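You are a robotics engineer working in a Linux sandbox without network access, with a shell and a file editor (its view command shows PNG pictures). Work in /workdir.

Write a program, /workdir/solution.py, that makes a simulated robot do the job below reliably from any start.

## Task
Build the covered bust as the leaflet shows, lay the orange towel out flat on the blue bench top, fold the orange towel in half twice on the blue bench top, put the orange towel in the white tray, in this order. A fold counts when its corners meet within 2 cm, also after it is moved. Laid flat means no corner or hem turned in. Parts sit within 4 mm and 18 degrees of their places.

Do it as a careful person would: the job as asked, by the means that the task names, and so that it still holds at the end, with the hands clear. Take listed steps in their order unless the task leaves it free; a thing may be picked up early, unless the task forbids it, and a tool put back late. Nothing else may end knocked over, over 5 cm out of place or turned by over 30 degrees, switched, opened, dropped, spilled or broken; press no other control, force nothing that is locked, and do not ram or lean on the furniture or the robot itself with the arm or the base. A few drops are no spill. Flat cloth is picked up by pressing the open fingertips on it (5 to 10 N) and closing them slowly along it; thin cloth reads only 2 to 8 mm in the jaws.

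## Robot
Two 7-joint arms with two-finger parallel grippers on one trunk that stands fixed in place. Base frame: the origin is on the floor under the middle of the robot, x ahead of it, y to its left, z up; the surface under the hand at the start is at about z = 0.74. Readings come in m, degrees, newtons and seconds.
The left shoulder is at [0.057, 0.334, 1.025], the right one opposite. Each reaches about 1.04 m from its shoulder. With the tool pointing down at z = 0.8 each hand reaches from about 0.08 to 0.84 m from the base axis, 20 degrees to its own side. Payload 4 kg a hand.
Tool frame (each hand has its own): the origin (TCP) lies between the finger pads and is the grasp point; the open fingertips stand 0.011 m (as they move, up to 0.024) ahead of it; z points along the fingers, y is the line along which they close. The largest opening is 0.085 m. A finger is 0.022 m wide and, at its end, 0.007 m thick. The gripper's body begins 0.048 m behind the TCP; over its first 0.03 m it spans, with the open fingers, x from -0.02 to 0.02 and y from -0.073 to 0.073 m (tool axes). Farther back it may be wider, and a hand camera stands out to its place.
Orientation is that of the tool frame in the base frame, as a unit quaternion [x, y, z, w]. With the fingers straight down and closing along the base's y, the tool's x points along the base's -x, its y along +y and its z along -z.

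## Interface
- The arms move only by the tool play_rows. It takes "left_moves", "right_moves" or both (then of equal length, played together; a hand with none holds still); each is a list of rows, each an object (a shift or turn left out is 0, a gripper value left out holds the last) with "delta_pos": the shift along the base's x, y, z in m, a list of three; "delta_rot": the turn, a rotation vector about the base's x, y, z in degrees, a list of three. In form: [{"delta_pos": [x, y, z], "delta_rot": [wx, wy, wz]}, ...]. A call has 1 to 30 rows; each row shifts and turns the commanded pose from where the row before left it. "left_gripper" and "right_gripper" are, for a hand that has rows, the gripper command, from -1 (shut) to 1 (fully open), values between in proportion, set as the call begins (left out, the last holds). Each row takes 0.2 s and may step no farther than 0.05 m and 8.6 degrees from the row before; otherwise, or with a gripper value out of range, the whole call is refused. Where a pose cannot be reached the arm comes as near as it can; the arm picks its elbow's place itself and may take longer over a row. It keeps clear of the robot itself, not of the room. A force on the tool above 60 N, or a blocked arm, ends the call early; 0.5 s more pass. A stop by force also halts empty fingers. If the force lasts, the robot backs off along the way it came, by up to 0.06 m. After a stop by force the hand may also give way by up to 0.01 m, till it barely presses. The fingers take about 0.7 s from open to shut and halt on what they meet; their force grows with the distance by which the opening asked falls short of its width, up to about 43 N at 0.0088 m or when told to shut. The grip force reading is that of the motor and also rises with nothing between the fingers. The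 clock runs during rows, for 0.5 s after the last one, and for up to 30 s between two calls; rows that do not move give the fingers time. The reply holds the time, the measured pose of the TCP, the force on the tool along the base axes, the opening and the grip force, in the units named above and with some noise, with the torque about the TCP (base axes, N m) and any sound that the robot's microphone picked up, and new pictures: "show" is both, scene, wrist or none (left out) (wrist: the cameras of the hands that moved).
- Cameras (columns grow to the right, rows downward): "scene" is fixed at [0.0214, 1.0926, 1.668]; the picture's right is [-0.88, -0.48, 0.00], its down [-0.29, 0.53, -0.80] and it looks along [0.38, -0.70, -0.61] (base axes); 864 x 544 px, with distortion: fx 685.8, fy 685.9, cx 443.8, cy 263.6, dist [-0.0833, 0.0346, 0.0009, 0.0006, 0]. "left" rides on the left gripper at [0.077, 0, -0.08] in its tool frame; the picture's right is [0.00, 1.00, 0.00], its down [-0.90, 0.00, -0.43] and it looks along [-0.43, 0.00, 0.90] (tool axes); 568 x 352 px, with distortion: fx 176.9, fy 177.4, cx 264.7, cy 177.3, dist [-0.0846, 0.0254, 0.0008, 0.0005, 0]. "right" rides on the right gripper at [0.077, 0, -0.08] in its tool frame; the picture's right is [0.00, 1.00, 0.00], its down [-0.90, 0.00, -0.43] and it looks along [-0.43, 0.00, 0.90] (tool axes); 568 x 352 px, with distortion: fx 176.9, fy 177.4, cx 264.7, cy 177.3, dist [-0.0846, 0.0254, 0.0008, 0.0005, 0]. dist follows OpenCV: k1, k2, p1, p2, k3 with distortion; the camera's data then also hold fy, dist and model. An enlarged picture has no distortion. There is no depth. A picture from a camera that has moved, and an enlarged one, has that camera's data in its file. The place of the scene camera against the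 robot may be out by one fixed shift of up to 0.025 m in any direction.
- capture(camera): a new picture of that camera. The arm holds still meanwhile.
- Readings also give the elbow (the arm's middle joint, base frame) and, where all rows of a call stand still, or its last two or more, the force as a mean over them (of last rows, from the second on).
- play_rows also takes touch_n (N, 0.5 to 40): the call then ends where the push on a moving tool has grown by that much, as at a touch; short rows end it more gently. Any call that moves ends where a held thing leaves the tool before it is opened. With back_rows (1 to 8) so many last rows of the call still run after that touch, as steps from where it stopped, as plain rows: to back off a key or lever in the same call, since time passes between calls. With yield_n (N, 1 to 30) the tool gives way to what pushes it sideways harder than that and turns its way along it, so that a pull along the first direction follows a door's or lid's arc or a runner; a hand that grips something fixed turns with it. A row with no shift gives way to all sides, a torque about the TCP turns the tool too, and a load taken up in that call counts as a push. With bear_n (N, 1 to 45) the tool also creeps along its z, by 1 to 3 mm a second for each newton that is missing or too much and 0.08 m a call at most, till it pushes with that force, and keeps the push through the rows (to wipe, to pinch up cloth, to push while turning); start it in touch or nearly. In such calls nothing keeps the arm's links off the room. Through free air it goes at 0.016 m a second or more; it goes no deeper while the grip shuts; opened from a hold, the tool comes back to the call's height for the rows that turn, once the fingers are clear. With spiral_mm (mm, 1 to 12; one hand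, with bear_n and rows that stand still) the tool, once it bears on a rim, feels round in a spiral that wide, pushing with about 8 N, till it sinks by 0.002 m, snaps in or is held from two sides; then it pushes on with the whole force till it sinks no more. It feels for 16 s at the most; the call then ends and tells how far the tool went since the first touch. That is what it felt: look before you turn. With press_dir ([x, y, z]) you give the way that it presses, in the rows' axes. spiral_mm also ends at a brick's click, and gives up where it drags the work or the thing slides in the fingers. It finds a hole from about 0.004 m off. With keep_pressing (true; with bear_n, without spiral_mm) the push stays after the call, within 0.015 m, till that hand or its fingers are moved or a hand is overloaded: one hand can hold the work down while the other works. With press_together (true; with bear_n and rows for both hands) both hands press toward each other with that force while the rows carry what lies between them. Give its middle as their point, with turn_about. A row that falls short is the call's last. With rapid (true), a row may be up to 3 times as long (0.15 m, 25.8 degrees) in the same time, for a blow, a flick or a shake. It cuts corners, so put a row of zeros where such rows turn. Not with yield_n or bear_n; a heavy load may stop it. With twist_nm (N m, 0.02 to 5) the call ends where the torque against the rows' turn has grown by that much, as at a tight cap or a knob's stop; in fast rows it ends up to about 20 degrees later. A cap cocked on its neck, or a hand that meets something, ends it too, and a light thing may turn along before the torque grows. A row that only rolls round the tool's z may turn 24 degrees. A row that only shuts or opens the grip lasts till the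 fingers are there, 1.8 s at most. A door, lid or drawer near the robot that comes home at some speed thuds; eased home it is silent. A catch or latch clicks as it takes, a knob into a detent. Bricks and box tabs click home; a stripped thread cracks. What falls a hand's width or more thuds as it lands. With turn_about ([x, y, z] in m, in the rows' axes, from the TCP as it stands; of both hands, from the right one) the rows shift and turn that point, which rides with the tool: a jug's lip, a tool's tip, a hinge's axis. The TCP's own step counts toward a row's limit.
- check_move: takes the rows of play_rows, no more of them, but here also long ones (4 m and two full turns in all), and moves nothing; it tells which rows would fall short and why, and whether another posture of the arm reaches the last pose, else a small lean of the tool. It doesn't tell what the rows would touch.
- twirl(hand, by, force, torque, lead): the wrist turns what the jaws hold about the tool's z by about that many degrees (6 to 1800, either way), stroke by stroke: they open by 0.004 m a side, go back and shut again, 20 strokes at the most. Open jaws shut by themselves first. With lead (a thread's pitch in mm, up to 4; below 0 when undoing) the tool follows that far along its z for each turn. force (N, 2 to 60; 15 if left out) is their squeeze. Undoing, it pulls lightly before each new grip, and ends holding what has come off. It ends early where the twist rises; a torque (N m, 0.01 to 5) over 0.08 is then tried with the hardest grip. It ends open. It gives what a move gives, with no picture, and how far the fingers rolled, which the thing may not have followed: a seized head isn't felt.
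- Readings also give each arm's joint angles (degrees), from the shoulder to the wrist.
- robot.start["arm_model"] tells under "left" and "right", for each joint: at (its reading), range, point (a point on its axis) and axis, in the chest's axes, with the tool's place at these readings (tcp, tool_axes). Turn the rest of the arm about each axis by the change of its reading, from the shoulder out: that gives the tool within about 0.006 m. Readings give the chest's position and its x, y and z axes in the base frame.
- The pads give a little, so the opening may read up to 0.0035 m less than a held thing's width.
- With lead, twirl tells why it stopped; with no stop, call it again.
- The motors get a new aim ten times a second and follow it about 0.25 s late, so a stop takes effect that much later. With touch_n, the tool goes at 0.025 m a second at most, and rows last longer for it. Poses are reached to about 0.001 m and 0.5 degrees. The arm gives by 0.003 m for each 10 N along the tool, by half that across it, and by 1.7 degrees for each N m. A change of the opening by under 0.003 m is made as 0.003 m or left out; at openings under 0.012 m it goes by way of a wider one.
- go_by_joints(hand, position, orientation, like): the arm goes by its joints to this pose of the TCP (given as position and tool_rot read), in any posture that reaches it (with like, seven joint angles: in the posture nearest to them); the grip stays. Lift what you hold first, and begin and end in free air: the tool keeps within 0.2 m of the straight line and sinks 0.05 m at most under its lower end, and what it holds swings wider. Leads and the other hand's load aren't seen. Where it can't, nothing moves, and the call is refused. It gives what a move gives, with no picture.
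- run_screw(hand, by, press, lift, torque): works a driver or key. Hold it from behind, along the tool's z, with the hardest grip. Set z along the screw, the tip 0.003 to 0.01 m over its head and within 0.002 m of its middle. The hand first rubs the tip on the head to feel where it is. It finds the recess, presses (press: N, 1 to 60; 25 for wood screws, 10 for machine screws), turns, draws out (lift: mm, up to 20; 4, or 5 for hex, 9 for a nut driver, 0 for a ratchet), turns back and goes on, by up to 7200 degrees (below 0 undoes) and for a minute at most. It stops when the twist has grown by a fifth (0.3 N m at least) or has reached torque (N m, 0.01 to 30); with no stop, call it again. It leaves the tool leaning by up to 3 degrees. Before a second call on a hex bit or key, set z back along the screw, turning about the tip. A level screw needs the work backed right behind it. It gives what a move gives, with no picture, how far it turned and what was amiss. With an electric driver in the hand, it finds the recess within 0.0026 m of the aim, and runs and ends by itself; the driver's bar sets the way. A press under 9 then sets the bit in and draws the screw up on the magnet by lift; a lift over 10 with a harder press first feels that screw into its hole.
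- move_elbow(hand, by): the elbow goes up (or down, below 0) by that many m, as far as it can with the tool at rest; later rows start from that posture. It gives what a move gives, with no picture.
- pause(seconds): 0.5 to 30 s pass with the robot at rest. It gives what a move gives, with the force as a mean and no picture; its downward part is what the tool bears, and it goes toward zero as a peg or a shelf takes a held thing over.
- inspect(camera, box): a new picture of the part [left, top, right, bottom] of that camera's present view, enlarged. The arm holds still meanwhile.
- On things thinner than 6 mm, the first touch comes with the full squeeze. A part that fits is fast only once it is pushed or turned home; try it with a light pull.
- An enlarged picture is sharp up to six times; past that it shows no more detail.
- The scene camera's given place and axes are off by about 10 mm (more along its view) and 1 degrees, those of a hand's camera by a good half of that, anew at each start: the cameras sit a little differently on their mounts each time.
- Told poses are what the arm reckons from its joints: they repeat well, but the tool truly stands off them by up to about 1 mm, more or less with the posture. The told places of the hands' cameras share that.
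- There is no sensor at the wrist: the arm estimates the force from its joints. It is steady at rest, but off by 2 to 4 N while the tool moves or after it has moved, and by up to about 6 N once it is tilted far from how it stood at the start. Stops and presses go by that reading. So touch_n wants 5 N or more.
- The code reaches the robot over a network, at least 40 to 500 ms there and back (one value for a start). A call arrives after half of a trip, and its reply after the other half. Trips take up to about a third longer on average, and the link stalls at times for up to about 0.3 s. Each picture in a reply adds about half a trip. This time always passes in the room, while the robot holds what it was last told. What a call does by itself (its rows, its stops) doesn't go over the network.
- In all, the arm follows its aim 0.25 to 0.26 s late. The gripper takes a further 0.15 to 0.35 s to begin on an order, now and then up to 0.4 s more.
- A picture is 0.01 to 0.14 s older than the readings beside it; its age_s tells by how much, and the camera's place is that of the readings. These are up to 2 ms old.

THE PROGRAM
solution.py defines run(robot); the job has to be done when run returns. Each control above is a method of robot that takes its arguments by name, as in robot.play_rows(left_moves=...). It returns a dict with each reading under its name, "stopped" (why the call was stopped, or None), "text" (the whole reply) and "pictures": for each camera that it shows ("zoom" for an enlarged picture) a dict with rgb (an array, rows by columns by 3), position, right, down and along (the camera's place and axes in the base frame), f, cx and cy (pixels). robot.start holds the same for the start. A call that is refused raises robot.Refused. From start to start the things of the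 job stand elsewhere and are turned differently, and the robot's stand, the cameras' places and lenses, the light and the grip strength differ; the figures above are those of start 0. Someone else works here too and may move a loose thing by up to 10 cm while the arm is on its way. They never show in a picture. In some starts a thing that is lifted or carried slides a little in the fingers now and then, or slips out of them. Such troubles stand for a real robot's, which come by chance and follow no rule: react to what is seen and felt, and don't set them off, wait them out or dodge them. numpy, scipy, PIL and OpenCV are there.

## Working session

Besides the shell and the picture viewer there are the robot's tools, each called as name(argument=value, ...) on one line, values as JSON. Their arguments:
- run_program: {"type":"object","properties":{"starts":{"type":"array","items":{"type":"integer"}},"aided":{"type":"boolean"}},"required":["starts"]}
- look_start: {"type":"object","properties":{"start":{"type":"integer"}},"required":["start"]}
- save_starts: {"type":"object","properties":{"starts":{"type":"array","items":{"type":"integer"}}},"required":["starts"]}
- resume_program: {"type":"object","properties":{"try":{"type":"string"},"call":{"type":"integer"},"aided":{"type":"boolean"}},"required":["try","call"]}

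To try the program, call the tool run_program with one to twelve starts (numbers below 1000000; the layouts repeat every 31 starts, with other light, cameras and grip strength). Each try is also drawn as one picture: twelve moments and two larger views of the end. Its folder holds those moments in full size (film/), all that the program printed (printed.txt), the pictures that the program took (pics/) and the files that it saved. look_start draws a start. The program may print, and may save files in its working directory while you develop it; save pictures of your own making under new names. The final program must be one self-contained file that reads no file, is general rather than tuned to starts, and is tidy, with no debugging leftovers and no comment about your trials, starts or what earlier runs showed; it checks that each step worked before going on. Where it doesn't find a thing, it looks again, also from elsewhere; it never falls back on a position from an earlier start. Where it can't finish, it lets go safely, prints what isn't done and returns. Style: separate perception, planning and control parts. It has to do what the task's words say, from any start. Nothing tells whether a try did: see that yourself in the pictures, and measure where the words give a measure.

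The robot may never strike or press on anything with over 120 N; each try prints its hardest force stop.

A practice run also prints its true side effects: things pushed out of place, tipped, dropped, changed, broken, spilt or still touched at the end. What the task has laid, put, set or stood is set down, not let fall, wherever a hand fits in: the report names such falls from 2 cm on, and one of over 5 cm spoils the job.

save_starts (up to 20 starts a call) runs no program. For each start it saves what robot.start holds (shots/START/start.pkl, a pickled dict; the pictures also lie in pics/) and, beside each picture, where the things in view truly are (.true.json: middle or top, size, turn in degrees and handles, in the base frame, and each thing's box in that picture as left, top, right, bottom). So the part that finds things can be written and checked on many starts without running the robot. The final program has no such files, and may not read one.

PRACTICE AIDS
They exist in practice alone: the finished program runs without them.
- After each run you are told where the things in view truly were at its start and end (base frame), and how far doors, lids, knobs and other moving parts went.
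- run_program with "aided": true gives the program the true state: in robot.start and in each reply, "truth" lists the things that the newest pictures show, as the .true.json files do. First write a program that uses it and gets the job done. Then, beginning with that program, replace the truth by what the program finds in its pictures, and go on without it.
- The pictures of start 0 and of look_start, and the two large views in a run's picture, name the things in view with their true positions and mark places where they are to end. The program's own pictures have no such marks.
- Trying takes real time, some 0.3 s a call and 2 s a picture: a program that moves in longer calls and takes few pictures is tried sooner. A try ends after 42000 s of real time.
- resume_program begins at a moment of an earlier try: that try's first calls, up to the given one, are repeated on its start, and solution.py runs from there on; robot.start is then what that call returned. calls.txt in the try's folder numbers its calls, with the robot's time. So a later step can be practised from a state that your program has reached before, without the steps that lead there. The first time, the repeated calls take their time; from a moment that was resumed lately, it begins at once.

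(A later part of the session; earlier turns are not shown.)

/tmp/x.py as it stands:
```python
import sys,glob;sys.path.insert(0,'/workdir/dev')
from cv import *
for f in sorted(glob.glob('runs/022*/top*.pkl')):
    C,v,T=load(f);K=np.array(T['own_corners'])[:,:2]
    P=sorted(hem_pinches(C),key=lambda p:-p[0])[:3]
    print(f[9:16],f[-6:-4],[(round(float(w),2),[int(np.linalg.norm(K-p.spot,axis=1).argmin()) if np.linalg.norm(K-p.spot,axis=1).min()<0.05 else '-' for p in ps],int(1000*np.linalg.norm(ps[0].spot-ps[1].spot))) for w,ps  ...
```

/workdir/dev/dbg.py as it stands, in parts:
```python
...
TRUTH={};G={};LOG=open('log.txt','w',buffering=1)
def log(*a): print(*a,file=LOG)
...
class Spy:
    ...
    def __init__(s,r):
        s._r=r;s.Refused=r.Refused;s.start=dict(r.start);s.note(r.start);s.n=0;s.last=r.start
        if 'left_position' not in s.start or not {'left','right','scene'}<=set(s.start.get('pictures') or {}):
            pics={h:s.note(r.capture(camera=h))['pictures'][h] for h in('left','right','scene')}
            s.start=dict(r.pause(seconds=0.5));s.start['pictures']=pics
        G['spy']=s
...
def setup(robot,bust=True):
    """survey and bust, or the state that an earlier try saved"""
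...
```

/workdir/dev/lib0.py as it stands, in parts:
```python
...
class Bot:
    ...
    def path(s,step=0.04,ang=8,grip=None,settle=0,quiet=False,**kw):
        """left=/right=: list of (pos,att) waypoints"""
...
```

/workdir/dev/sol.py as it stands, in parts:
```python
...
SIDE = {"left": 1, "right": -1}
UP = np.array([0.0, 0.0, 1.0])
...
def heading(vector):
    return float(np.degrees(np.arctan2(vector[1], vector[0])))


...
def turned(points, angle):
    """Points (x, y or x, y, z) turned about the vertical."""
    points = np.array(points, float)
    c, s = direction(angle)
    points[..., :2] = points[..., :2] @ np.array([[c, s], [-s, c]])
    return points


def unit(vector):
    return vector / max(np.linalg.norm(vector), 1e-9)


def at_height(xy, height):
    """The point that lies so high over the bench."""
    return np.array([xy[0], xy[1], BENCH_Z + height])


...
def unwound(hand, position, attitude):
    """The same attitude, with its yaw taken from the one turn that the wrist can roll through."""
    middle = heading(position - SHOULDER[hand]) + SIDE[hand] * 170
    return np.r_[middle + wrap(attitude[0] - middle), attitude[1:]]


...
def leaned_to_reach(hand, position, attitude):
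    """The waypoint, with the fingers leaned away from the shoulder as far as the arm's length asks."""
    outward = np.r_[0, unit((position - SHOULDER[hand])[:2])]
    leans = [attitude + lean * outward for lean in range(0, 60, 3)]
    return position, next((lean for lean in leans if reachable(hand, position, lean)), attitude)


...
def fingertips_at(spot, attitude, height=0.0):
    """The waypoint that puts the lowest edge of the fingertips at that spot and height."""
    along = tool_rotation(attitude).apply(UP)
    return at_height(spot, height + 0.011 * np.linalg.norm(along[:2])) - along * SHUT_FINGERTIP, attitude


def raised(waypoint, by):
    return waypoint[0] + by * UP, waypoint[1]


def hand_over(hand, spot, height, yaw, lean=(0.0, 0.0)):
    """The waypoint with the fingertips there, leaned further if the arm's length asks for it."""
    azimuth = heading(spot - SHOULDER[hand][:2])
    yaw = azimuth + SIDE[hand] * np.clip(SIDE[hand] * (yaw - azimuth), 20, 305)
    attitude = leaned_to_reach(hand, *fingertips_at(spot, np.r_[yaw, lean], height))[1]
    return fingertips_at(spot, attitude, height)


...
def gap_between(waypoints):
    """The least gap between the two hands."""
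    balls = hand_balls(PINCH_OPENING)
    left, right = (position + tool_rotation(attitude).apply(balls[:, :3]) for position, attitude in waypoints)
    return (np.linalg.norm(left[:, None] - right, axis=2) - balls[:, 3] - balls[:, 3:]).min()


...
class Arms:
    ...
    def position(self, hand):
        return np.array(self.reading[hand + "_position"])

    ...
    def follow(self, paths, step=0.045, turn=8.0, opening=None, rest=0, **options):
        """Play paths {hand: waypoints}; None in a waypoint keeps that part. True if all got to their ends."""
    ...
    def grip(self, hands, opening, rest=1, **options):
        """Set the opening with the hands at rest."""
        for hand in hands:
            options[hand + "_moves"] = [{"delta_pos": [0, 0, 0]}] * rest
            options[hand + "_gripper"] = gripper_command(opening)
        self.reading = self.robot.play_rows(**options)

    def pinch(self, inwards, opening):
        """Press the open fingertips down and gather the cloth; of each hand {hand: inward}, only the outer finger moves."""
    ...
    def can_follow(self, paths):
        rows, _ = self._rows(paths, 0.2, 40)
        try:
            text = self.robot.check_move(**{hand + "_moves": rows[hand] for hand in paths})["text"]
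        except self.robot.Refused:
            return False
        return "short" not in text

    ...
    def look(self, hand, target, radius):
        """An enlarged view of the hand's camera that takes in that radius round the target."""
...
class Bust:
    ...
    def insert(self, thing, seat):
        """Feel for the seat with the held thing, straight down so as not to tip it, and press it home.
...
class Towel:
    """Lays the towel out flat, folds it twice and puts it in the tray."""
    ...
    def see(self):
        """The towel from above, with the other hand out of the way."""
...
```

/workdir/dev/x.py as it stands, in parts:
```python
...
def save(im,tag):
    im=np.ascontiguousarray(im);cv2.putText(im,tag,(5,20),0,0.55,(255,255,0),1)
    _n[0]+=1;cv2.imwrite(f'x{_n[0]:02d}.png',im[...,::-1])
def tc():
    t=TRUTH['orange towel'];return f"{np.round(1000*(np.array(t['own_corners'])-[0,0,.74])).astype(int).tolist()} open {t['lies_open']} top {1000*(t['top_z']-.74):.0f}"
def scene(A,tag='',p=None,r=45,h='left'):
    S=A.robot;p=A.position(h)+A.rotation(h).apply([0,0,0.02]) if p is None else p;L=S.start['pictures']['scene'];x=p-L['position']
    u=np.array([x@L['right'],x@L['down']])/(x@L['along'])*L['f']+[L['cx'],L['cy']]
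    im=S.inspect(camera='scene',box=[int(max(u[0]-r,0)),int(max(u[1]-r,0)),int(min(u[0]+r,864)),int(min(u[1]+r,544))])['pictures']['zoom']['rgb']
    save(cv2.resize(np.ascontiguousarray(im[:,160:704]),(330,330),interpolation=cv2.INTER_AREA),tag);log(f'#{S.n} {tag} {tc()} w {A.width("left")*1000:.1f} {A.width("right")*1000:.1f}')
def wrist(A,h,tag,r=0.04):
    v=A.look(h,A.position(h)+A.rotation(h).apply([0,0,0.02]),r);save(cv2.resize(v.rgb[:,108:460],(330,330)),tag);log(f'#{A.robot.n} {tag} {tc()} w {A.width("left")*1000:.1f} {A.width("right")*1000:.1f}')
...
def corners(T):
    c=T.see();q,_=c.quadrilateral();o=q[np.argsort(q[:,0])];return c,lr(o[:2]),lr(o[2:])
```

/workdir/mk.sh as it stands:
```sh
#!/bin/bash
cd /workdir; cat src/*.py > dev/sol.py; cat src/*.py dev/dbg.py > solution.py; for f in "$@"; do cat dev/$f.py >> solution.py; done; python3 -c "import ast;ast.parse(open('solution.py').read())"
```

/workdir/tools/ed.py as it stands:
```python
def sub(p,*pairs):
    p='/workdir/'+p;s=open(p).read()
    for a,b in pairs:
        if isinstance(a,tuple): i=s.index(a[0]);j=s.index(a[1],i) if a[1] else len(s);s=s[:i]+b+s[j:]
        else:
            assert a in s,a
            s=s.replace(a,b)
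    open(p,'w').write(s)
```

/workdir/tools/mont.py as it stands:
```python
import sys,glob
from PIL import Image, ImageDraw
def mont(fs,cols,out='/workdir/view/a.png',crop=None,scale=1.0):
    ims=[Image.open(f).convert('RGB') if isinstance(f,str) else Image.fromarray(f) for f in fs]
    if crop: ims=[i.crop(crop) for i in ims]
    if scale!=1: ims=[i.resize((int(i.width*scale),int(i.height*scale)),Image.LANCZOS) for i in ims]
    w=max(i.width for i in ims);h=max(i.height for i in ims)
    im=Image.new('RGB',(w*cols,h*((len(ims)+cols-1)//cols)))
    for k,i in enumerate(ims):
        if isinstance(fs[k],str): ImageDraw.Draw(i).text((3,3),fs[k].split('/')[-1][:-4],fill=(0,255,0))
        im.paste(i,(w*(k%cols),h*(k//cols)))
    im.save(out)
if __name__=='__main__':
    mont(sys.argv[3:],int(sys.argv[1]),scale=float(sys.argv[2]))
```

View /workdir/view/b.png

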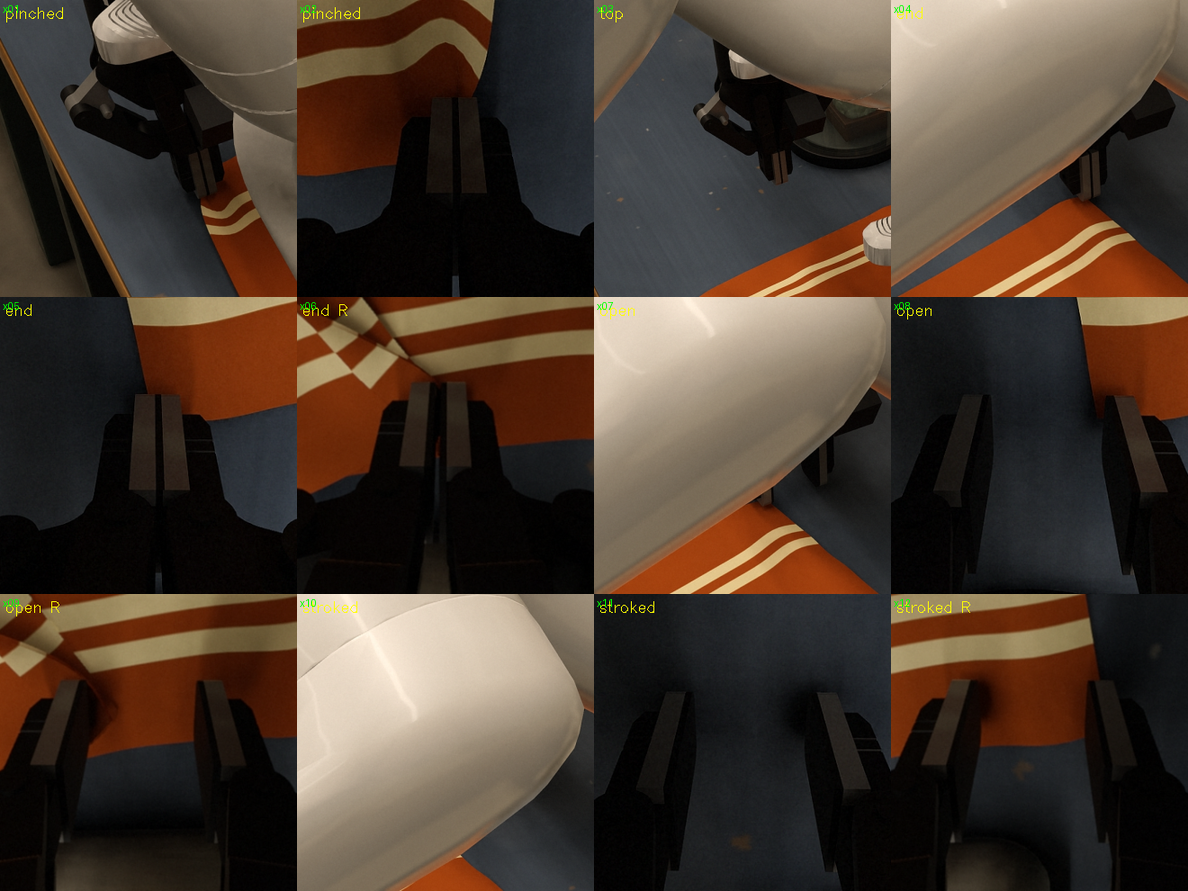

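View /workdir/view/a.png

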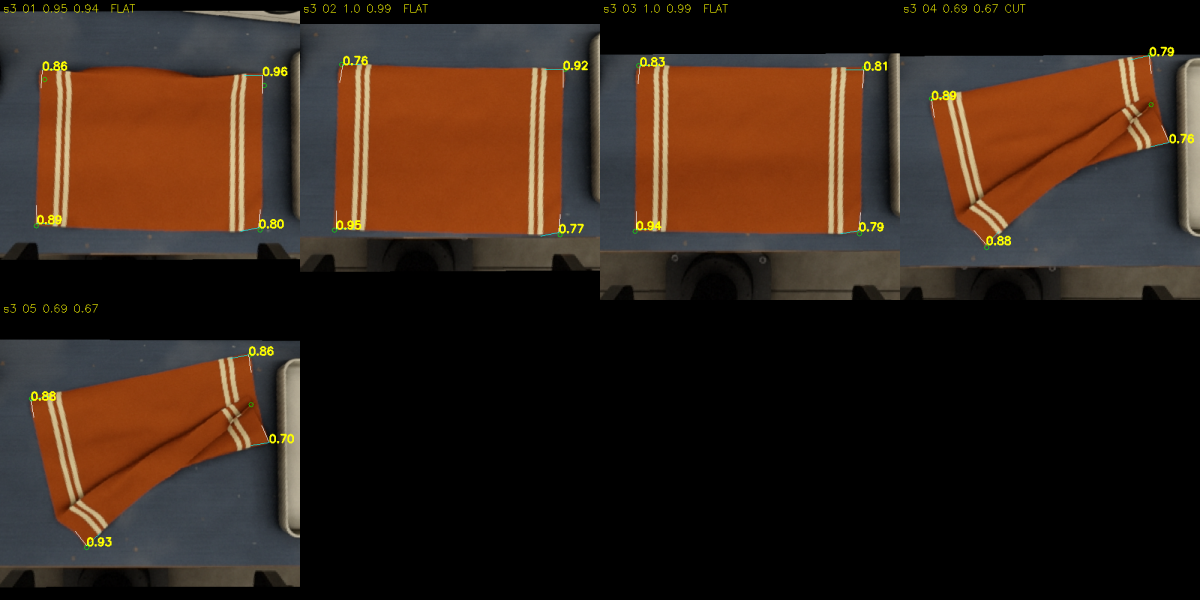

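```bash
cd /workdir
cat >> dev/x.py <<'E'
def variant():
    f='/workdir/dev/variant.txt';v=int(open(f).read());open(f,'w').write(str(v+1));log('VARIANT',v);return v
def gather(A,ws,opening,force=7,steps=4):
    A.follow({h:[leaned_to_reach(h,*raised(w,0.12)),raised(w,0.04)] for h,w in ws.items()},opening=opening)
    A.follow({h:[raised(w,0.008)] for h,w in ws.items()},step=0.014)
    A.grip(ws,opening,rest=5,bear_n=force,press_dir=[0,0,-1])
    for s in range(1,steps+1): A.grip(ws,opening*(1-s/steps),rest=2,bear_n=force,press_dir=[0,0,-1])
E
echo 0 > dev/variant.txt
cat > dev/e2.py <<'E'
def run(robot):
    S,A,P=setup(robot);T=Towel(P)
    c,N,F=corners(T)
    M={h:(N[h]+F[h])/2 for h in SIDE};u=unit(M['left']-M['right']);span=np.linalg.norm(M['left']-M['right'])-0.034
    ws={h:hand_over(h,M[h]-SIDE[h]*0.017*u,0,heading(u)-90+SIDE[h]*90) for h in SIDE}
    gather(A,ws,0.05);wrist(A,'left','pinched',0.06);wrist(A,'right','pinched',0.06)
    A.follow({h:[raised(ws[h],0.08)] for h in SIDE},step=0.015);scene(A,'half',r=100)
    A.follow({h:[raised(ws[h],0.16)] for h in SIDE},step=0.015);scene(A,'up',r=100)
    f,m=T.site
    def at(a,z): return {h:hand_over(h,np.array([f+a,m+SIDE[h]*span/2]),z,SIDE[h]*90) for h in SIDE}
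    def play(*c,**k): return A.follow({h:[at(*x)[h] for x in c] for h in SIDE},**k)
    play((0.0,0.16),(-0.02,0.15),(0.02,0.09),step=0.015);scene(A,'edge',r=100)
    play((0.08,0.04),(0.14,0.02),(0.165,0.008),step=0.015);wrist(A,'left','end',0.06)
    A.follow({h:[(A.position(h)+[0.012,0,0],None)] for h in SIDE},step=0.008,opening=0.024,rest=2);wrist(A,'left','open',0.06)
    A.follow({h:[(A.position(h)+[0.03,0,0],None),raised((A.position(h)+[0.03,0,0],None),0.05)] for h in SIDE},step=0.008)
    T.near=np.array([f+0.12,m]);c,N,F=corners(T);log(tc())
    mid=(sum(N.values())+sum(F.values()))/4;u=unit(N['left']+F['left']-N['right']-F['right'])
    h='right';w=hand_over(h,mid,0,heading(u)-90-180)
    gather(A,{h:w},0.055);wrist(A,h,'pinched2',0.09)
    A.follow({h:[raised(w,0.1)]},step=0.015);scene(A,'half2',r=90,h=h)
    A.follow({h:[raised(w,0.21)]},step=0.015);scene(A,'up2',r=90,p=A.position(h)-0.1*UP)
    A.follow({h:[hand_over(h,mid+a*u,z,w[1][0]) for a,z in((0.1,0.21),(0.09,0.18),(0.0,0.1),(-0.09,0.03),(-0.125,0.012))]},step=0.015);wrist(A,h,'end2',0.09)
    A.follow({h:[(A.position(h)+[0,-0.014,0],None)]},step=0.008,opening=0.03,rest=2)
    A.follow({h:[(A.position(h)+[0,-0.03,0],None),raised((A.position(h)+[0,-0.03,0],None),0.05)]},step=0.008)
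    T.see();log(tc())
E
./mk.sh x e2
```

```text
(no output)
```

resume_program(try="runs/025_start3", call=16, aided=true)

```text
start 3: the program ran to its end; ended at 94 s after 46 calls; force stops 0; side effects: none; picture: runs/026_start3/film.png
truly, at the start (base frame, m): walnut plinth middle [0.504, 0.395, 0.761], turned -114.0 degrees; grey bust neck middle [0.469, 0.294, 0.772], turned 137.0 degrees; grey bust head middle [0.494, 0.187, 0.773], turned 116.0 degrees; clear dust cover middle [0.636, 0.362, 0.825], turned -97.0 degrees; orange towel middle [0.568, -0.152, 0.757], its own corners [[0.524, -0.119, 0.741], [0.623, -0.063, 0.752], [0.652, -0.154, 0.789], [0.509, -0.29, 0.741]], 34% lying open; blue bench top top [0.72, -0.1, 0.74], turned -90.0 degrees; white tray top [0.56, -0.47, 0.744], turned -90.0 degrees; bust stand middle [0.665, 0.19, 0.757], turned -90.0 degrees; white tray middle [0.56, -0.47, 0.755], turned -90.0 degrees; leaflet middle [0.859, -0.215, 0.873], turned -96.0 degrees
truly, at the end (base frame, m): walnut plinth middle [0.504, 0.395, 0.761], turned -114.0 degrees; grey bust neck middle [0.469, 0.294, 0.772], turned 137.0 degrees; grey bust head middle [0.494, 0.187, 0.773], turned 116.0 degrees; clear dust cover middle [0.636, 0.362, 0.825], turned -97.0 degrees; orange towel middle [0.498, -0.236, 0.751], its own corners [[0.476, -0.114, 0.741], [0.554, -0.144, 0.743], [0.453, -0.164, 0.748], [0.52, -0.242, 0.744]], 29% lying open; blue bench top top [0.72, -0.1, 0.74], turned -90.0 degrees; white tray top [0.56, -0.47, 0.744], turned -90.0 degrees
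```

```bash
cd /workdir; head -3 runs/025_start3/calls.txt; tail -2 runs/025_start3/calls.txt; r=$(ls -d runs/* | tail -1); sed 's/| w .*//' $r/log.txt | cut -c1-220
```

```text
1 1.6 s play_rows
2 7.5 s go_by_joints
3 11.8 s go_by_joints
238 364.4 s play_rows
239 364.6 s inspect
#0 t19 site Site(front=np.float64(0.365), middle=np.float64(-0.12999999999999984)) 
#2 t24 VIEW1 [[0.524, -0.119, 0.741], [0.623, -0.063, 0.752], [0.652, -0.154, 0.789], [0.509, -0.29, 0.741]] open 0.34 top 0.793 area 0.33 whole True misfit 29 sides [121.8 226.6 184.1 228.2]
#10 pinched [[535, -112, 1], [611, -61, 11], [628, -153, 29], [524, -291, 1]] open 0.31 top 52 w 7.7 4.8
#11 pinched [[535, -112, 1], [611, -61, 11], [628, -153, 29], [524, -291, 1]] open 0.31 top 52 w 7.7 4.8
#13 half [[548, -107, 56], [567, -76, 4], [640, -158, 18], [554, -272, 8]] open 0.26 top 112 w 7.1 2.0
#15 up [[556, -105, 138], [565, -78, 85], [671, -269, 21], [551, -262, 89]] open 0.22 top 195 w 7.1 2.0
#17 edge [[385, -72, 65], [398, -50, 12], [403, -284, 1], [335, -216, 22]] open 0.21 top 122 w 7.1 2.0
#19 end [[510, -70, 9], [487, -26, 8], [450, -285, 1], [465, -197, 32]] open 0.24 top 51 w 7.1 2.0
#21 open [[515, -71, 10], [494, -24, 7], [453, -284, 1], [462, -201, 16]] open 0.25 top 50 w 24.0 24.0
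#24 t63 VIEW2 [[0.54, -0.069, 0.752], [0.529, -0.017, 0.743], [0.469, -0.279, 0.741], [0.486, -0.203, 0.752]] open 0.27 top 0.791 area 0.26 whole True misfit 32 sides [208.3 120.6 291.4 152.5]
[[540, -69, 12], [529, -17, 3], [469, -279, 1], [486, -203, 12]] open 0.27 top 51
#32 pinched2 [[535, -71, 11], [534, -16, 3], [491, -268, 1], [495, -196, 10]] open 0.25 top 46 w 85.2 4.8
#34 half2 [[510, -74, 21], [543, -25, 3], [525, -192, 1], [528, -180, 9]] open 0.17 top 139 w 85.2 4.8
#36 up2 [[449, -114, 46], [541, -137, 12], [467, -153, 74], [530, -182, 121]] open 0.13 top 251 w 85.2 4.8
#38 end2 [[482, -82, 3], [558, -115, 3], [456, -134, 10], [521, -216, 4]] open 0.26 top 55 w 85.2 5.3
#42 t94 VIEW3 [[0.476, -0.114, 0.741], [0.554, -0.144, 0.743], [0.453, -0.164, 0.748], [0.52, -0.242, 0.744]] open 0.29 top 0.784 area 0.28 whole True misfit 32 sides [223.6 164.5 224.5 113.7]
[[476, -114, 1], [554, -144, 3], [453, -164, 8], [520, -242, 4]] open 0.29 top 44
```

```bash
cd /workdir; sed -n 209,212p runs/025_start3/calls.txt; python3 - <<'E'
import sys;sys.path.insert(0,'tools')
from ed import sub
sub('dev/dbg.py',("s.start['pictures']=pics","s.start['pictures']=pics;s.n=4"))
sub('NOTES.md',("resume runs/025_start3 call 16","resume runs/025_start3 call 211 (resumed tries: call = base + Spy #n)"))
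E
./mk.sh x e2
```

```text
209 329.4 s play_rows
210 333.7 s play_rows
211 333.8 s inspect
212 337.5 s play_rows
```

resume_program(try="runs/025_start3", call=211, aided=true)

```text
start 3: the program ran to its end; ended at 410 s after 46 calls; force stops 0; side effects: none; picture: runs/027_start3/film.png
truly, at the start (base frame, m): walnut plinth middle [0.504, 0.395, 0.761], turned -114.0 degrees; grey bust neck middle [0.469, 0.294, 0.772], turned 137.0 degrees; grey bust head middle [0.494, 0.187, 0.773], turned 116.0 degrees; clear dust cover middle [0.636, 0.362, 0.825], turned -97.0 degrees; orange towel middle [0.568, -0.152, 0.757], its own corners [[0.524, -0.119, 0.741], [0.623, -0.063, 0.752], [0.652, -0.154, 0.789], [0.509, -0.29, 0.741]], 34% lying open; blue bench top top [0.72, -0.1, 0.74], turned -90.0 degrees; white tray top [0.56, -0.47, 0.744], turned -90.0 degrees; bust stand middle [0.665, 0.19, 0.757], turned -90.0 degrees; white tray middle [0.56, -0.47, 0.755], turned -90.0 degrees; leaflet middle [0.859, -0.215, 0.873], turned -96.0 degrees
truly, at the end (base frame, m): walnut plinth middle [0.665, 0.168, 0.781], turned -90.0 degrees; grey bust neck middle [0.664, 0.174, 0.814], turned -90.0 degrees; grey bust head middle [0.664, 0.2, 0.863], turned -90.0 degrees; clear dust cover middle [0.666, 0.19, 0.839], turned -97.0 degrees; orange towel middle [0.494, -0.185, 0.744], its own corners [[0.424, -0.093, 0.741], [0.468, -0.081, 0.754], [0.461, -0.077, 0.741], [0.454, -0.093, 0.741]], 29% lying open; blue bench top top [0.72, -0.1, 0.74], turned -90.0 degrees; white tray top [0.56, -0.476, 0.744], turned -89.0 degrees
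```

```bash
cd /workdir; cat > tools/xl.sh <<'E'
#!/bin/bash
# last run: log + montages. xl.sh [run] 
cd /workdir; r=${1:-$(ls -d runs/* | tail -1)}; echo $r; sed 's/| w .*//; s/array//g; s/VIEW\([0-9]*\) \[\[.*\]\]/VIEW\1/; s/  */ /g; s/, /,/g' $r/log.txt | grep -v " site " | cut -c1-200
ls $r/x*.png >/dev/null 2>&1 && python3 tools/mont.py ${C:-5} ${S:-0.75} $r/x*.png && cp view/a.png view/b.png; python3 dev/cv.py 4 0.6 $r/top*.pkl
python3 - <<'P'
from PIL import Image
a,b=Image.open('/workdir/view/a.png'),Image.open('/workdir/view/b.png');m=Image.new('RGB',(max(a.width,b.width),a.height+b.height));m.paste(b,(0,0));m.paste(a,(0,b.height));m.save('/workdir/view/c.png')
P
E
chmod +x tools/xl.sh; tools/xl.sh
```

```text
runs/027_start3
#6 t337 VIEW1 open 1.0 top 0.746 area 0.99 whole True misfit 4 sides [373. 275.1 376.5 274. ]
#14 pinched [[418,63,1],[654,57,1],[650,-321,1],[415,-314,2]] open 0.89 top 18 w 2.4 2.7
#15 pinched [[418,63,1],[654,57,1],[650,-321,1],[415,-314,2]] open 0.89 top 18 w 2.4 2.7
#17 half [[447,60,1],[614,56,1],[607,-319,1],[451,-316,1]] open 0.6 top 92 w 2.4 2.7
#19 up [[521,60,38],[534,58,41],[528,-318,39],[526,-313,38]] open 0.11 top 176 w 2.4 2.7
#21 edge [[371,58,1],[370,54,8],[370,-321,5],[369,-316,1]] open 0.27 top 106 w 2.4 2.7
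#23 end [[413,55,9],[442,50,16],[414,-321,1],[411,-320,2]] open 0.49 top 25 w 2.4 2.7
#25 open [[420,57,13],[448,50,16],[415,-320,1],[412,-318,2]] open 0.5 top 21 w 24.5 23.6
#28 t375 VIEW2 open 0.5 top 0.76 area 0.50 whole True misfit 7 sides [381.4 138.6 375.6 137.1]
[[422,57,13],[450,51,15],[415,-320,1],[413,-318,2]] open 0.5 top 20
#36 pinched2 [[424,32,15],[453,25,17],[429,-298,2],[427,-294,4]] open 0.44 top 41 w 85.2 4.8
#38 half2 [[414,-30,3],[444,-29,10],[440,-247,3],[439,-241,4]] open 0.3 top 129 w 85.2 4.1
#40 up2 [[427,-122,50],[470,-117,36],[455,-141,26],[455,-141,37]] open 0.08 top 241 w 85.2 4.1
#42 end2 [[424,-93,1],[468,-80,14],[461,-75,1],[454,-91,1]] open 0.25 top 47 w 85.2 4.1
#46 t409 VIEW3 open 0.29 top 0.76 area 0.28 whole True misfit 26 sides [205.9 131.6 193. 169. ]
[[424,-93,1],[468,-81,14],[461,-77,1],[454,-93,1]] open 0.29 top 20
```

View /workdir/view/c.png

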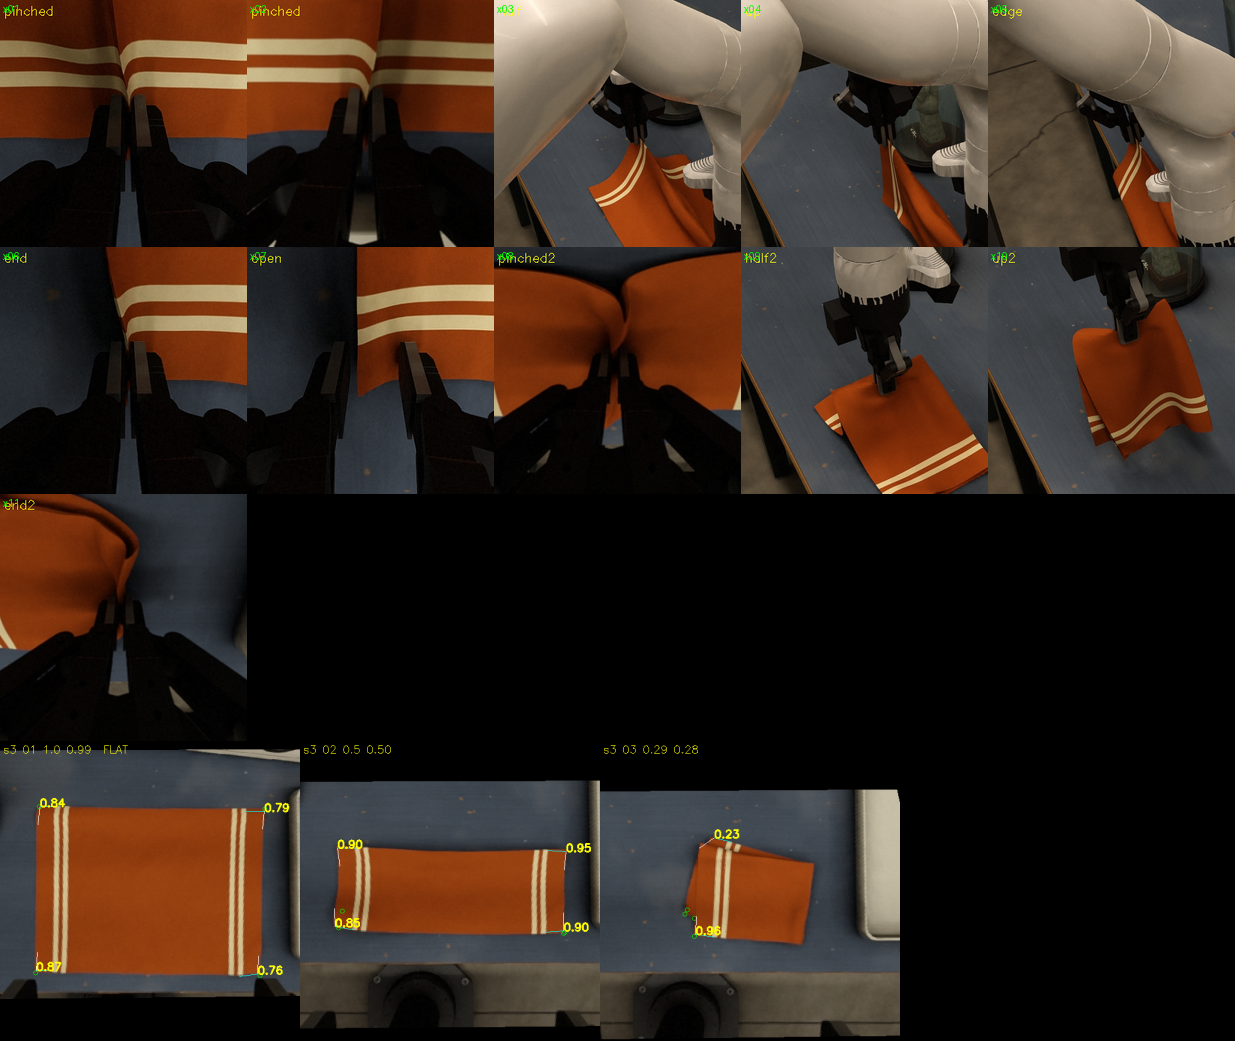

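```bash
cd /workdir
echo 0 > dev/variant.txt
cat >> dev/x.py <<'E'
def release(A,hs,out,opening=0.024):
    o=np.r_[out,0]
    A.follow({h:[(A.position(h)+o*opening/2,None)] for h in hs},step=0.008,opening=opening,rest=2)
    A.follow({h:[(A.position(h)+o*0.03+z*UP,None) for z in(0,0.05)] for h in hs},step=0.008)
def fold1(A,T):
    c,N,F=corners(T)
    M={h:(N[h]+F[h])/2 for h in SIDE};u=unit(M['left']-M['right']);span=np.linalg.norm(M['left']-M['right'])-0.034
    ws={h:hand_over(h,M[h]-SIDE[h]*0.017*u,0,heading(u)-90+SIDE[h]*90) for h in SIDE}
    gather(A,ws,0.05)
    A.follow({h:[raised(ws[h],0.16)] for h in SIDE},step=0.02)
    f,m=T.site
    def play(*c,**k): return A.follow({h:[hand_over(h,np.array([f+a,m+SIDE[h]*span/2]),z,SIDE[h]*90) for a,z in c] for h in SIDE},**k)
    play((-0.045,0.16),(-0.045,0.05),step=0.02,rest=2);scene(A,'edge',r=100)
    play((0.02,0.025),(0.13,0.02),(0.16,0.008),step=0.015)
    release(A,SIDE,[1,0])
    T.near=np.array([f+0.12,m]);T.see();log(f'#{A.robot.n} FOLD1',tc())
def fold2(A,T,two):
    c,N,F=corners(T);f,m=T.site
    mid=(sum(N.values())+sum(F.values()))/4;u=unit(N['left']+F['left']-N['right']-F['right']);v=turned(u,-90)
    if not two:
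        h='right';w=hand_over(h,mid,0,heading(u)-90-180)
        gather(A,{h:w},0.055);A.follow({h:[raised(w,0.22)]},step=0.02)
        def play(*c,**k): return A.follow({h:[hand_over(h,np.array([f+a,m]),z,-90) for a,z in c]},**k)
        hs=[h]
    else:
        span=0.115;hs=SIDE
        for near,pn,pf in sorted(product(SIDE,(10,20,30,0),(10,20,30,0)),key=lambda o:abs(o[1]-10)+abs(o[2]-10)):
            ws={}
            for h in SIDE:
                s=-1 if h==near else 1;spot=mid+s*v*span/2;yaw=heading(v)+(0 if s<0 else 180)
                ws[h]=fingertips_at(spot,unwound(h,at_height(spot,0),np.r_[yaw,-s*v*(pn if s<0 else pf)]))
            swing=-90 if near=='left' else 90
            def turnp(sh,z,x): return {h:fingertips_at(x+turned((-1 if h==near else 1)*v*span/2,sh*swing),np.r_[ws[h][1][0]+sh*swing,turned(ws[h][1][1:],sh*swing)],z) for h in SIDE}
            P_=[{h:raised(ws[h],0.12) for h in SIDE},ws,turnp(0,0.22,mid),turnp(.5,0.22,mid),turnp(1,0.22,mid)]
            ok=A.can_follow({h:[p[h] for p in P_] for h in SIDE});log(near,pn,pf,ok,gap_between(ws.values()))
            if ok: break
        gather(A,ws,0.055);A.follow({h:[p[h] for p in P_[2:]] for h in SIDE},step=0.02,turn=6)
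        def play(*c,**k): return A.follow({h:[turnp(1,z,np.array([f+a,m]))[h] for a,z in c] for h in SIDE},**k)
    scene(A,'up2',r=90,p=A.position('right')-0.1*UP)
    play((-0.045,0.22),(-0.045,0.06),step=0.02,rest=2);scene(A,'edge2',r=90,p=A.position('right')-0.1*UP)
    play((0.02,0.03),(0.18,0.025),(0.21,0.012),step=0.015);wrist(A,'right','end2',0.09)
    release(A,hs,[1,0],0.03);T.near=np.array([f+0.12,m]);T.see();log(f'#{A.robot.n} FOLD2',tc())
def stow(A,T):
    c,N,F=corners(T);f,m=T.site;h='right';tray=T.place.plan.tray
    e=(F['left']+F['right'])/2;inw=unit((N['left']+N['right'])/2-e);d,o=0.04,0.048
    w=hand_over(h,e+d*inw,0,heading(inw)%360-270);s=(w[0]-np.r_[inw,0]*o/2,w[1])
    A.follow({h:[raised(s,0.12),raised(s,0.04)]},opening=o);A.follow({h:[raised(s,0.01)]},step=0.014)
    A.pinch({h:inw},o);wrist(A,h,'pinch3',0.09)
    A.follow({h:[hand_over(h,e+a*inw,z,-90) for a,z in((0.04,0.05),(0.06,0.12),(0.12,0.21))]},step=0.02);scene(A,'up3',r=90,p=A.position(h)-0.1*UP)
    def play(*c,**k): return A.follow({h:[hand_over(h,np.array([a,tray[1]+0.005]),z,-90) for a,z in c]},**k)
    play((f-0.045,0.22),(f-0.045,0.08),step=0.02,rest=2)
    play((f+0.03,0.06),(tray[0]+0.04,0.05),(tray[0]+0.075,0.017),step=0.015);wrist(A,h,'end3',0.09)
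    release(A,[h],[1,0],0.03);T.near=tray[:2];T.see();log(f'#{A.robot.n} STOW',tc(),TRUTH['white tray']['centre'])
E
cat > dev/e3.py <<'E'
def run(robot):
    S,A,P=setup(robot);T=Towel(P)
    fold1(A,T);fold2(A,T,False);stow(A,T)
E
./mk.sh x e3
```

```text
(no output)
```

resume_program(try="runs/025_start3", call=211, aided=true)

```text
start 3: the program ran to its end; ended at 447 s after 59 calls; force stops 0; side effects: none; picture: runs/028_start3/film.png
truly, at the start (base frame, m): walnut plinth middle [0.504, 0.395, 0.761], turned -114.0 degrees; grey bust neck middle [0.469, 0.294, 0.772], turned 137.0 degrees; grey bust head middle [0.494, 0.187, 0.773], turned 116.0 degrees; clear dust cover middle [0.636, 0.362, 0.825], turned -97.0 degrees; orange towel middle [0.568, -0.152, 0.757], its own corners [[0.524, -0.119, 0.741], [0.623, -0.063, 0.752], [0.652, -0.154, 0.789], [0.509, -0.29, 0.741]], 34% lying open; blue bench top top [0.72, -0.1, 0.74], turned -90.0 degrees; white tray top [0.56, -0.47, 0.744], turned -90.0 degrees; bust stand middle [0.665, 0.19, 0.757], turned -90.0 degrees; white tray middle [0.56, -0.47, 0.755], turned -90.0 degrees; leaflet middle [0.859, -0.215, 0.873], turned -96.0 degrees
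truly, at the end (base frame, m): walnut plinth middle [0.665, 0.168, 0.781], turned -90.0 degrees; grey bust neck middle [0.664, 0.174, 0.814], turned -90.0 degrees; grey bust head middle [0.664, 0.2, 0.863], turned -90.0 degrees; clear dust cover middle [0.666, 0.19, 0.839], turned -97.0 degrees; orange towel middle [0.554, -0.452, 0.752], its own corners [[0.503, -0.538, 0.747], [0.439, -0.463, 0.755], [0.448, -0.338, 0.744], [0.49, -0.53, 0.745]], 33% lying open; blue bench top top [0.72, -0.1, 0.74], turned -90.0 degrees; white tray top [0.574, -0.477, 0.744], turned -89.0 degrees; white tray middle [0.574, -0.477, 0.755], turned -89.0 degrees
```

```bash
cd /workdir; tools/xl.sh
```

```text
runs/028_start3
#6 t337 VIEW1 open 1.0 top 0.746 area 0.99 whole True misfit 4 sides [372.7 274.8 376.5 273.6]
#16 edge [[306,58,-72],[317,55,-70],[319,-322,-70],[317,-316,-70]] open 0.11 top 66 w 2.7 2.4
#21 t375 VIEW2 open 0.52 top 0.75 area 0.50 whole True misfit 6 sides [378.3 137.5 376.7 137.3]
#21 FOLD1 [[411,59,4],[413,55,2],[411,-321,1],[408,-316,4]] open 0.52 top 10
#23 t376 VIEW3 open 0.52 top 0.75 area 0.50 whole True misfit 5 sides [377.2 136.3 376.9 137.5]
#32 up2 [[409,-123,43],[485,-91,1],[518,-166,1],[428,-150,42]] open 0.1 top 231 w 85.2 2.0
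#34 edge2 [[309,-201,-114],[281,-82,-174],[311,-65,-183],[335,-180,-115]] open 0.11 top 74 w 85.2 2.0
#36 end2 [[406,-200,3],[356,-93,-2],[344,-54,-1],[408,-188,1]] open 0.32 top 33 w 85.2 2.0
#40 t410 VIEW4 open 0.33 top 0.772 area 0.32 whole True misfit 84 sides [249.9 176.5 104.4 311.5]
#40 FOLD2 [[422,-199,3],[369,-93,1],[354,-55,1],[421,-189,1]] open 0.33 top 32
#42 t411 VIEW5 open 0.33 top 0.772 area 0.32 whole True misfit 82 sides [249.8 178.3 103.9 310.2]
#50 pinch3 [[425,-199,3],[371,-93,1],[355,-55,1],[423,-188,1]] open 0.3 top 32 w 85.2 2.0
#52 up3 [[491,-174,52],[408,-108,1],[404,-59,1],[510,-161,40]] open 0.14 top 225 w 85.2 2.0
#55 end3 [[490,-537,7],[425,-462,16],[433,-338,4],[476,-530,5]] open 0.32 top 35 w 85.2 2.0
#59 t447 VIEW6 open 0.33 top 0.776 area 0.35 whole True misfit 44 sides [229.7 238.7 101.7 250.6]
#59 STOW [[503,-538,7],[439,-463,15],[448,-338,4],[490,-530,5]] open 0.33 top 36 [0.574,-0.477,0.755]
```

View /workdir/view/c.png

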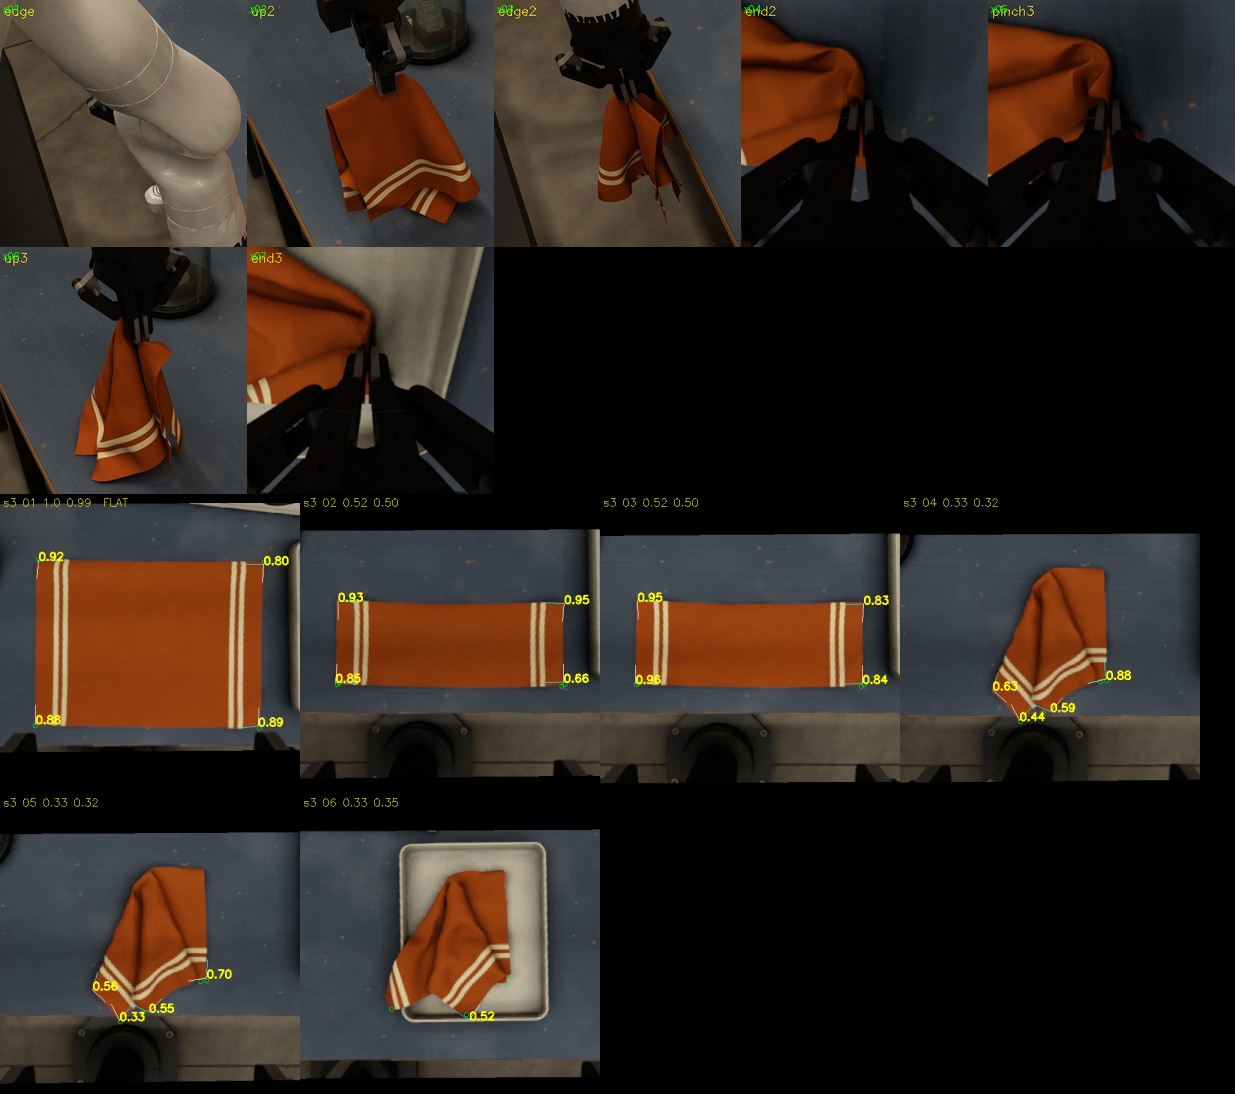

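```bash
cd /workdir
cat > dev/e4.py <<'E'
def run(robot):
    S,A,P=setup(robot);T=Towel(P);T.near=np.array([0.48,-0.13])
    c,N,F=corners(T);h='right'
    mid=(N['left']+N['right'])/2+[0.014,0]
    for k,(force,op,steps,dy) in enumerate([(7,.05,4,0),(12,.05,4,0),(20,.05,4,0),(4,.05,4,0),(7,.07,4,0),(12,.07,4,0),(12,.05,10,0),(12,.05,1,0),(28,.05,4,0),(20,.07,6,0),(7,.05,4,0)]):
        w=hand_over(h,mid+[0,dy],0,-180)
        A.follow({h:[raised(w,0.04)]},opening=op);A.follow({h:[raised(w,0.008)]},step=0.014)
        A.grip([h],op,rest=5,bear_n=force,press_dir=[0,0,-1]);z=A.position(h)[2]-w[0][2]
        for s in range(1,steps+1): A.grip([h],op*(1-s/steps),rest=2 if steps>1 else 5,bear_n=force,press_dir=[0,0,-1])
        wrist(A,h,f'{force}N {op} {steps}',0.06);log('   z',round(1000*z,1),round(1000*(A.position(h)[2]-w[0][2]),1),A.force(h))
        for s in range(1,4): A.grip([h],op*s/3,rest=2,bear_n=force,press_dir=[0,0,-1])
        A.follow({h:[raised(w,0.04)]});A.look(h,w[0],0.1);log('   undone',tc())
    T.see()
E
./mk.sh x e4
```

```text
(no output)
```

resume_program(try="runs/028_start3", call=232, aided=true)

```text
start 3: the program ran to its end; ended at 622 s after 156 calls; force stops 0; side effects: none; picture: runs/029_start3/film.png
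truly, at the start (base frame, m): walnut plinth middle [0.504, 0.395, 0.761], turned -114.0 degrees; grey bust neck middle [0.469, 0.294, 0.772], turned 137.0 degrees; grey bust head middle [0.494, 0.187, 0.773], turned 116.0 degrees; clear dust cover middle [0.636, 0.362, 0.825], turned -97.0 degrees; orange towel middle [0.568, -0.152, 0.757], its own corners [[0.524, -0.119, 0.741], [0.623, -0.063, 0.752], [0.652, -0.154, 0.789], [0.509, -0.29, 0.741]], 34% lying open; blue bench top top [0.72, -0.1, 0.74], turned -90.0 degrees; white tray top [0.56, -0.47, 0.744], turned -90.0 degrees; bust stand middle [0.665, 0.19, 0.757], turned -90.0 degrees; white tray middle [0.56, -0.47, 0.755], turned -90.0 degrees; leaflet middle [0.859, -0.215, 0.873], turned -96.0 degrees
truly, at the end (base frame, m): walnut plinth middle [0.665, 0.168, 0.781], turned -90.0 degrees; grey bust neck middle [0.664, 0.174, 0.814], turned -90.0 degrees; grey bust head middle [0.664, 0.2, 0.863], turned -90.0 degrees; clear dust cover middle [0.666, 0.19, 0.839], turned -97.0 degrees; orange towel middle [0.458, -0.13, 0.745], its own corners [[0.342, -0.016, 0.741], [0.389, 0.039, 0.746], [0.405, -0.301, 0.742], [0.39, -0.279, 0.742]], 48% lying open; blue bench top top [0.72, -0.1, 0.74], turned -90.0 degrees; white tray top [0.56, -0.476, 0.744], turned -89.0 degrees
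```

```bash
cd /workdir; C=6 S=0.6 tools/xl.sh
```

```text
runs/029_start3
#6 t378 VIEW1 open 0.52 top 0.75 area 0.50 whole True misfit 7 sides [378.4 138.4 376.7 136.7]
#14 7N 0.05 4 [[392,39,2],[407,48,1],[405,-313,1],[392,-295,2]] open 0.5 top 20 w 85.2 2.7
 z 1.7 2.9 [ 0.9 -1.6 7.2]
 undone [[393,43,2],[409,51,1],[406,-316,1],[394,-298,3]] open 0.51 top 18
#27 12N 0.05 4 [[381,22,2],[397,34,1],[397,-299,1],[387,-282,3]] open 0.47 top 32 w 85.2 7.7
 z -0.6 3.2 [ 0.5 -2. 10.6]
 undone [[391,44,2],[408,55,1],[405,-313,1],[395,-299,4]] open 0.51 top 18
#40 20N 0.05 4 [[380,22,2],[399,37,2],[398,-293,1],[388,-275,3]] open 0.47 top 31 w 85.2 4.8
 z -0.6 2.6 [-0.2 0.1 19.5]
 STOP 444.4 stopped in row 1 (right hand): the held thing left the tool
 undone [[385,37,2],[405,51,2],[406,-310,1],[395,-294,3]] open 0.5 top 26
#53 4N 0.05 4 [[376,19,2],[397,37,2],[398,-297,2],[387,-277,2]] open 0.47 top 32 w 85.2 4.4
 z 2.4 3.0 [ 1.4 -0.9 3.9]
 undone [[380,32,2],[402,49,2],[406,-312,2],[393,-293,2]] open 0.5 top 26
#66 7N 0.07 4 [[367,-1,2],[387,18,2],[392,-280,2],[381,-259,2]] open 0.44 top 47 w 85.2 4.1
 z -3.3 3.2 [0.7 0.3 7.6]
 undone [[377,30,2],[399,48,2],[406,-310,2],[392,-291,2]] open 0.5 top 29
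#79 12N 0.07 4 [[366,-1,2],[386,19,2],[394,-281,2],[382,-256,2]] open 0.44 top 47 w 84.8 6.0
 z -5.4 2.9 [ 0.1 -0.4 13. ]
 STOP 505.3 stopped in row 2 (right hand): the held thing left the tool
 undone [[376,33,2],[398,50,2],[408,-313,2],[393,-291,2]] open 0.5 top 28
#98 12N 0.05 10 [[357,5,1],[389,36,3],[399,-296,2],[385,-273,2]] open 0.48 top 32 w 84.8 4.8
 z -0.7 2.8 [ 0.9 -0.3 11.4]
 undone [[357,7,1],[389,38,3],[406,-311,2],[391,-288,2]] open 0.49 top 26
#108 12N 0.05 1 [[357,6,1],[389,36,3],[397,-294,2],[384,-271,2]] open 0.48 top 33 w 84.8 4.8
 z -0.6 2.8 [ 0.8 -0.5 11. ]
 undone [[357,5,1],[388,37,3],[405,-311,2],[391,-289,2]] open 0.49 top 28
#121 28N 0.05 4 [[342,-27,1],[386,32,6],[398,-296,2],[385,-274,3]] open 0.47 top 32 w 85.2 6.5
 z -1.2 3.0 [-0.2 -2.2 27.9]
 STOP 577.6 stopped in row 2 (right hand): the held thing left the tool
 undone [[342,-20,1],[387,37,6],[401,-301,2],[388,-280,2]] open 0.49 top 34
#136 20N 0.07 6 [[339,-57,1],[379,-2,5],[389,-266,1],[378,-241,3]] open 0.4 top 58 w 85.2 4.8
 z -5.9 2.5 [ 1.2 -4. 20.7]
 STOP 602.6 stopped in row 2 (right hand): the held thing left the tool
 undone [[343,-17,1],[389,33,5],[401,-291,2],[388,-269,3]] open 0.46 top 36
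#149 7N 0.05 4 [[339,-38,1],[384,19,5],[395,-280,2],[382,-256,3]] open 0.44 top 47 w 85.2 4.8
 z -0.4 3.1 [1.1 0.1 6.1]
 undone [[342,-16,1],[389,39,6],[405,-301,2],[390,-279,2]] open 0.48 top 36
#156 t621 VIEW2 open 0.48 top 0.776 area 0.47 whole True misfit 31 sides [140.4 333.6 150.7 365.7]
```

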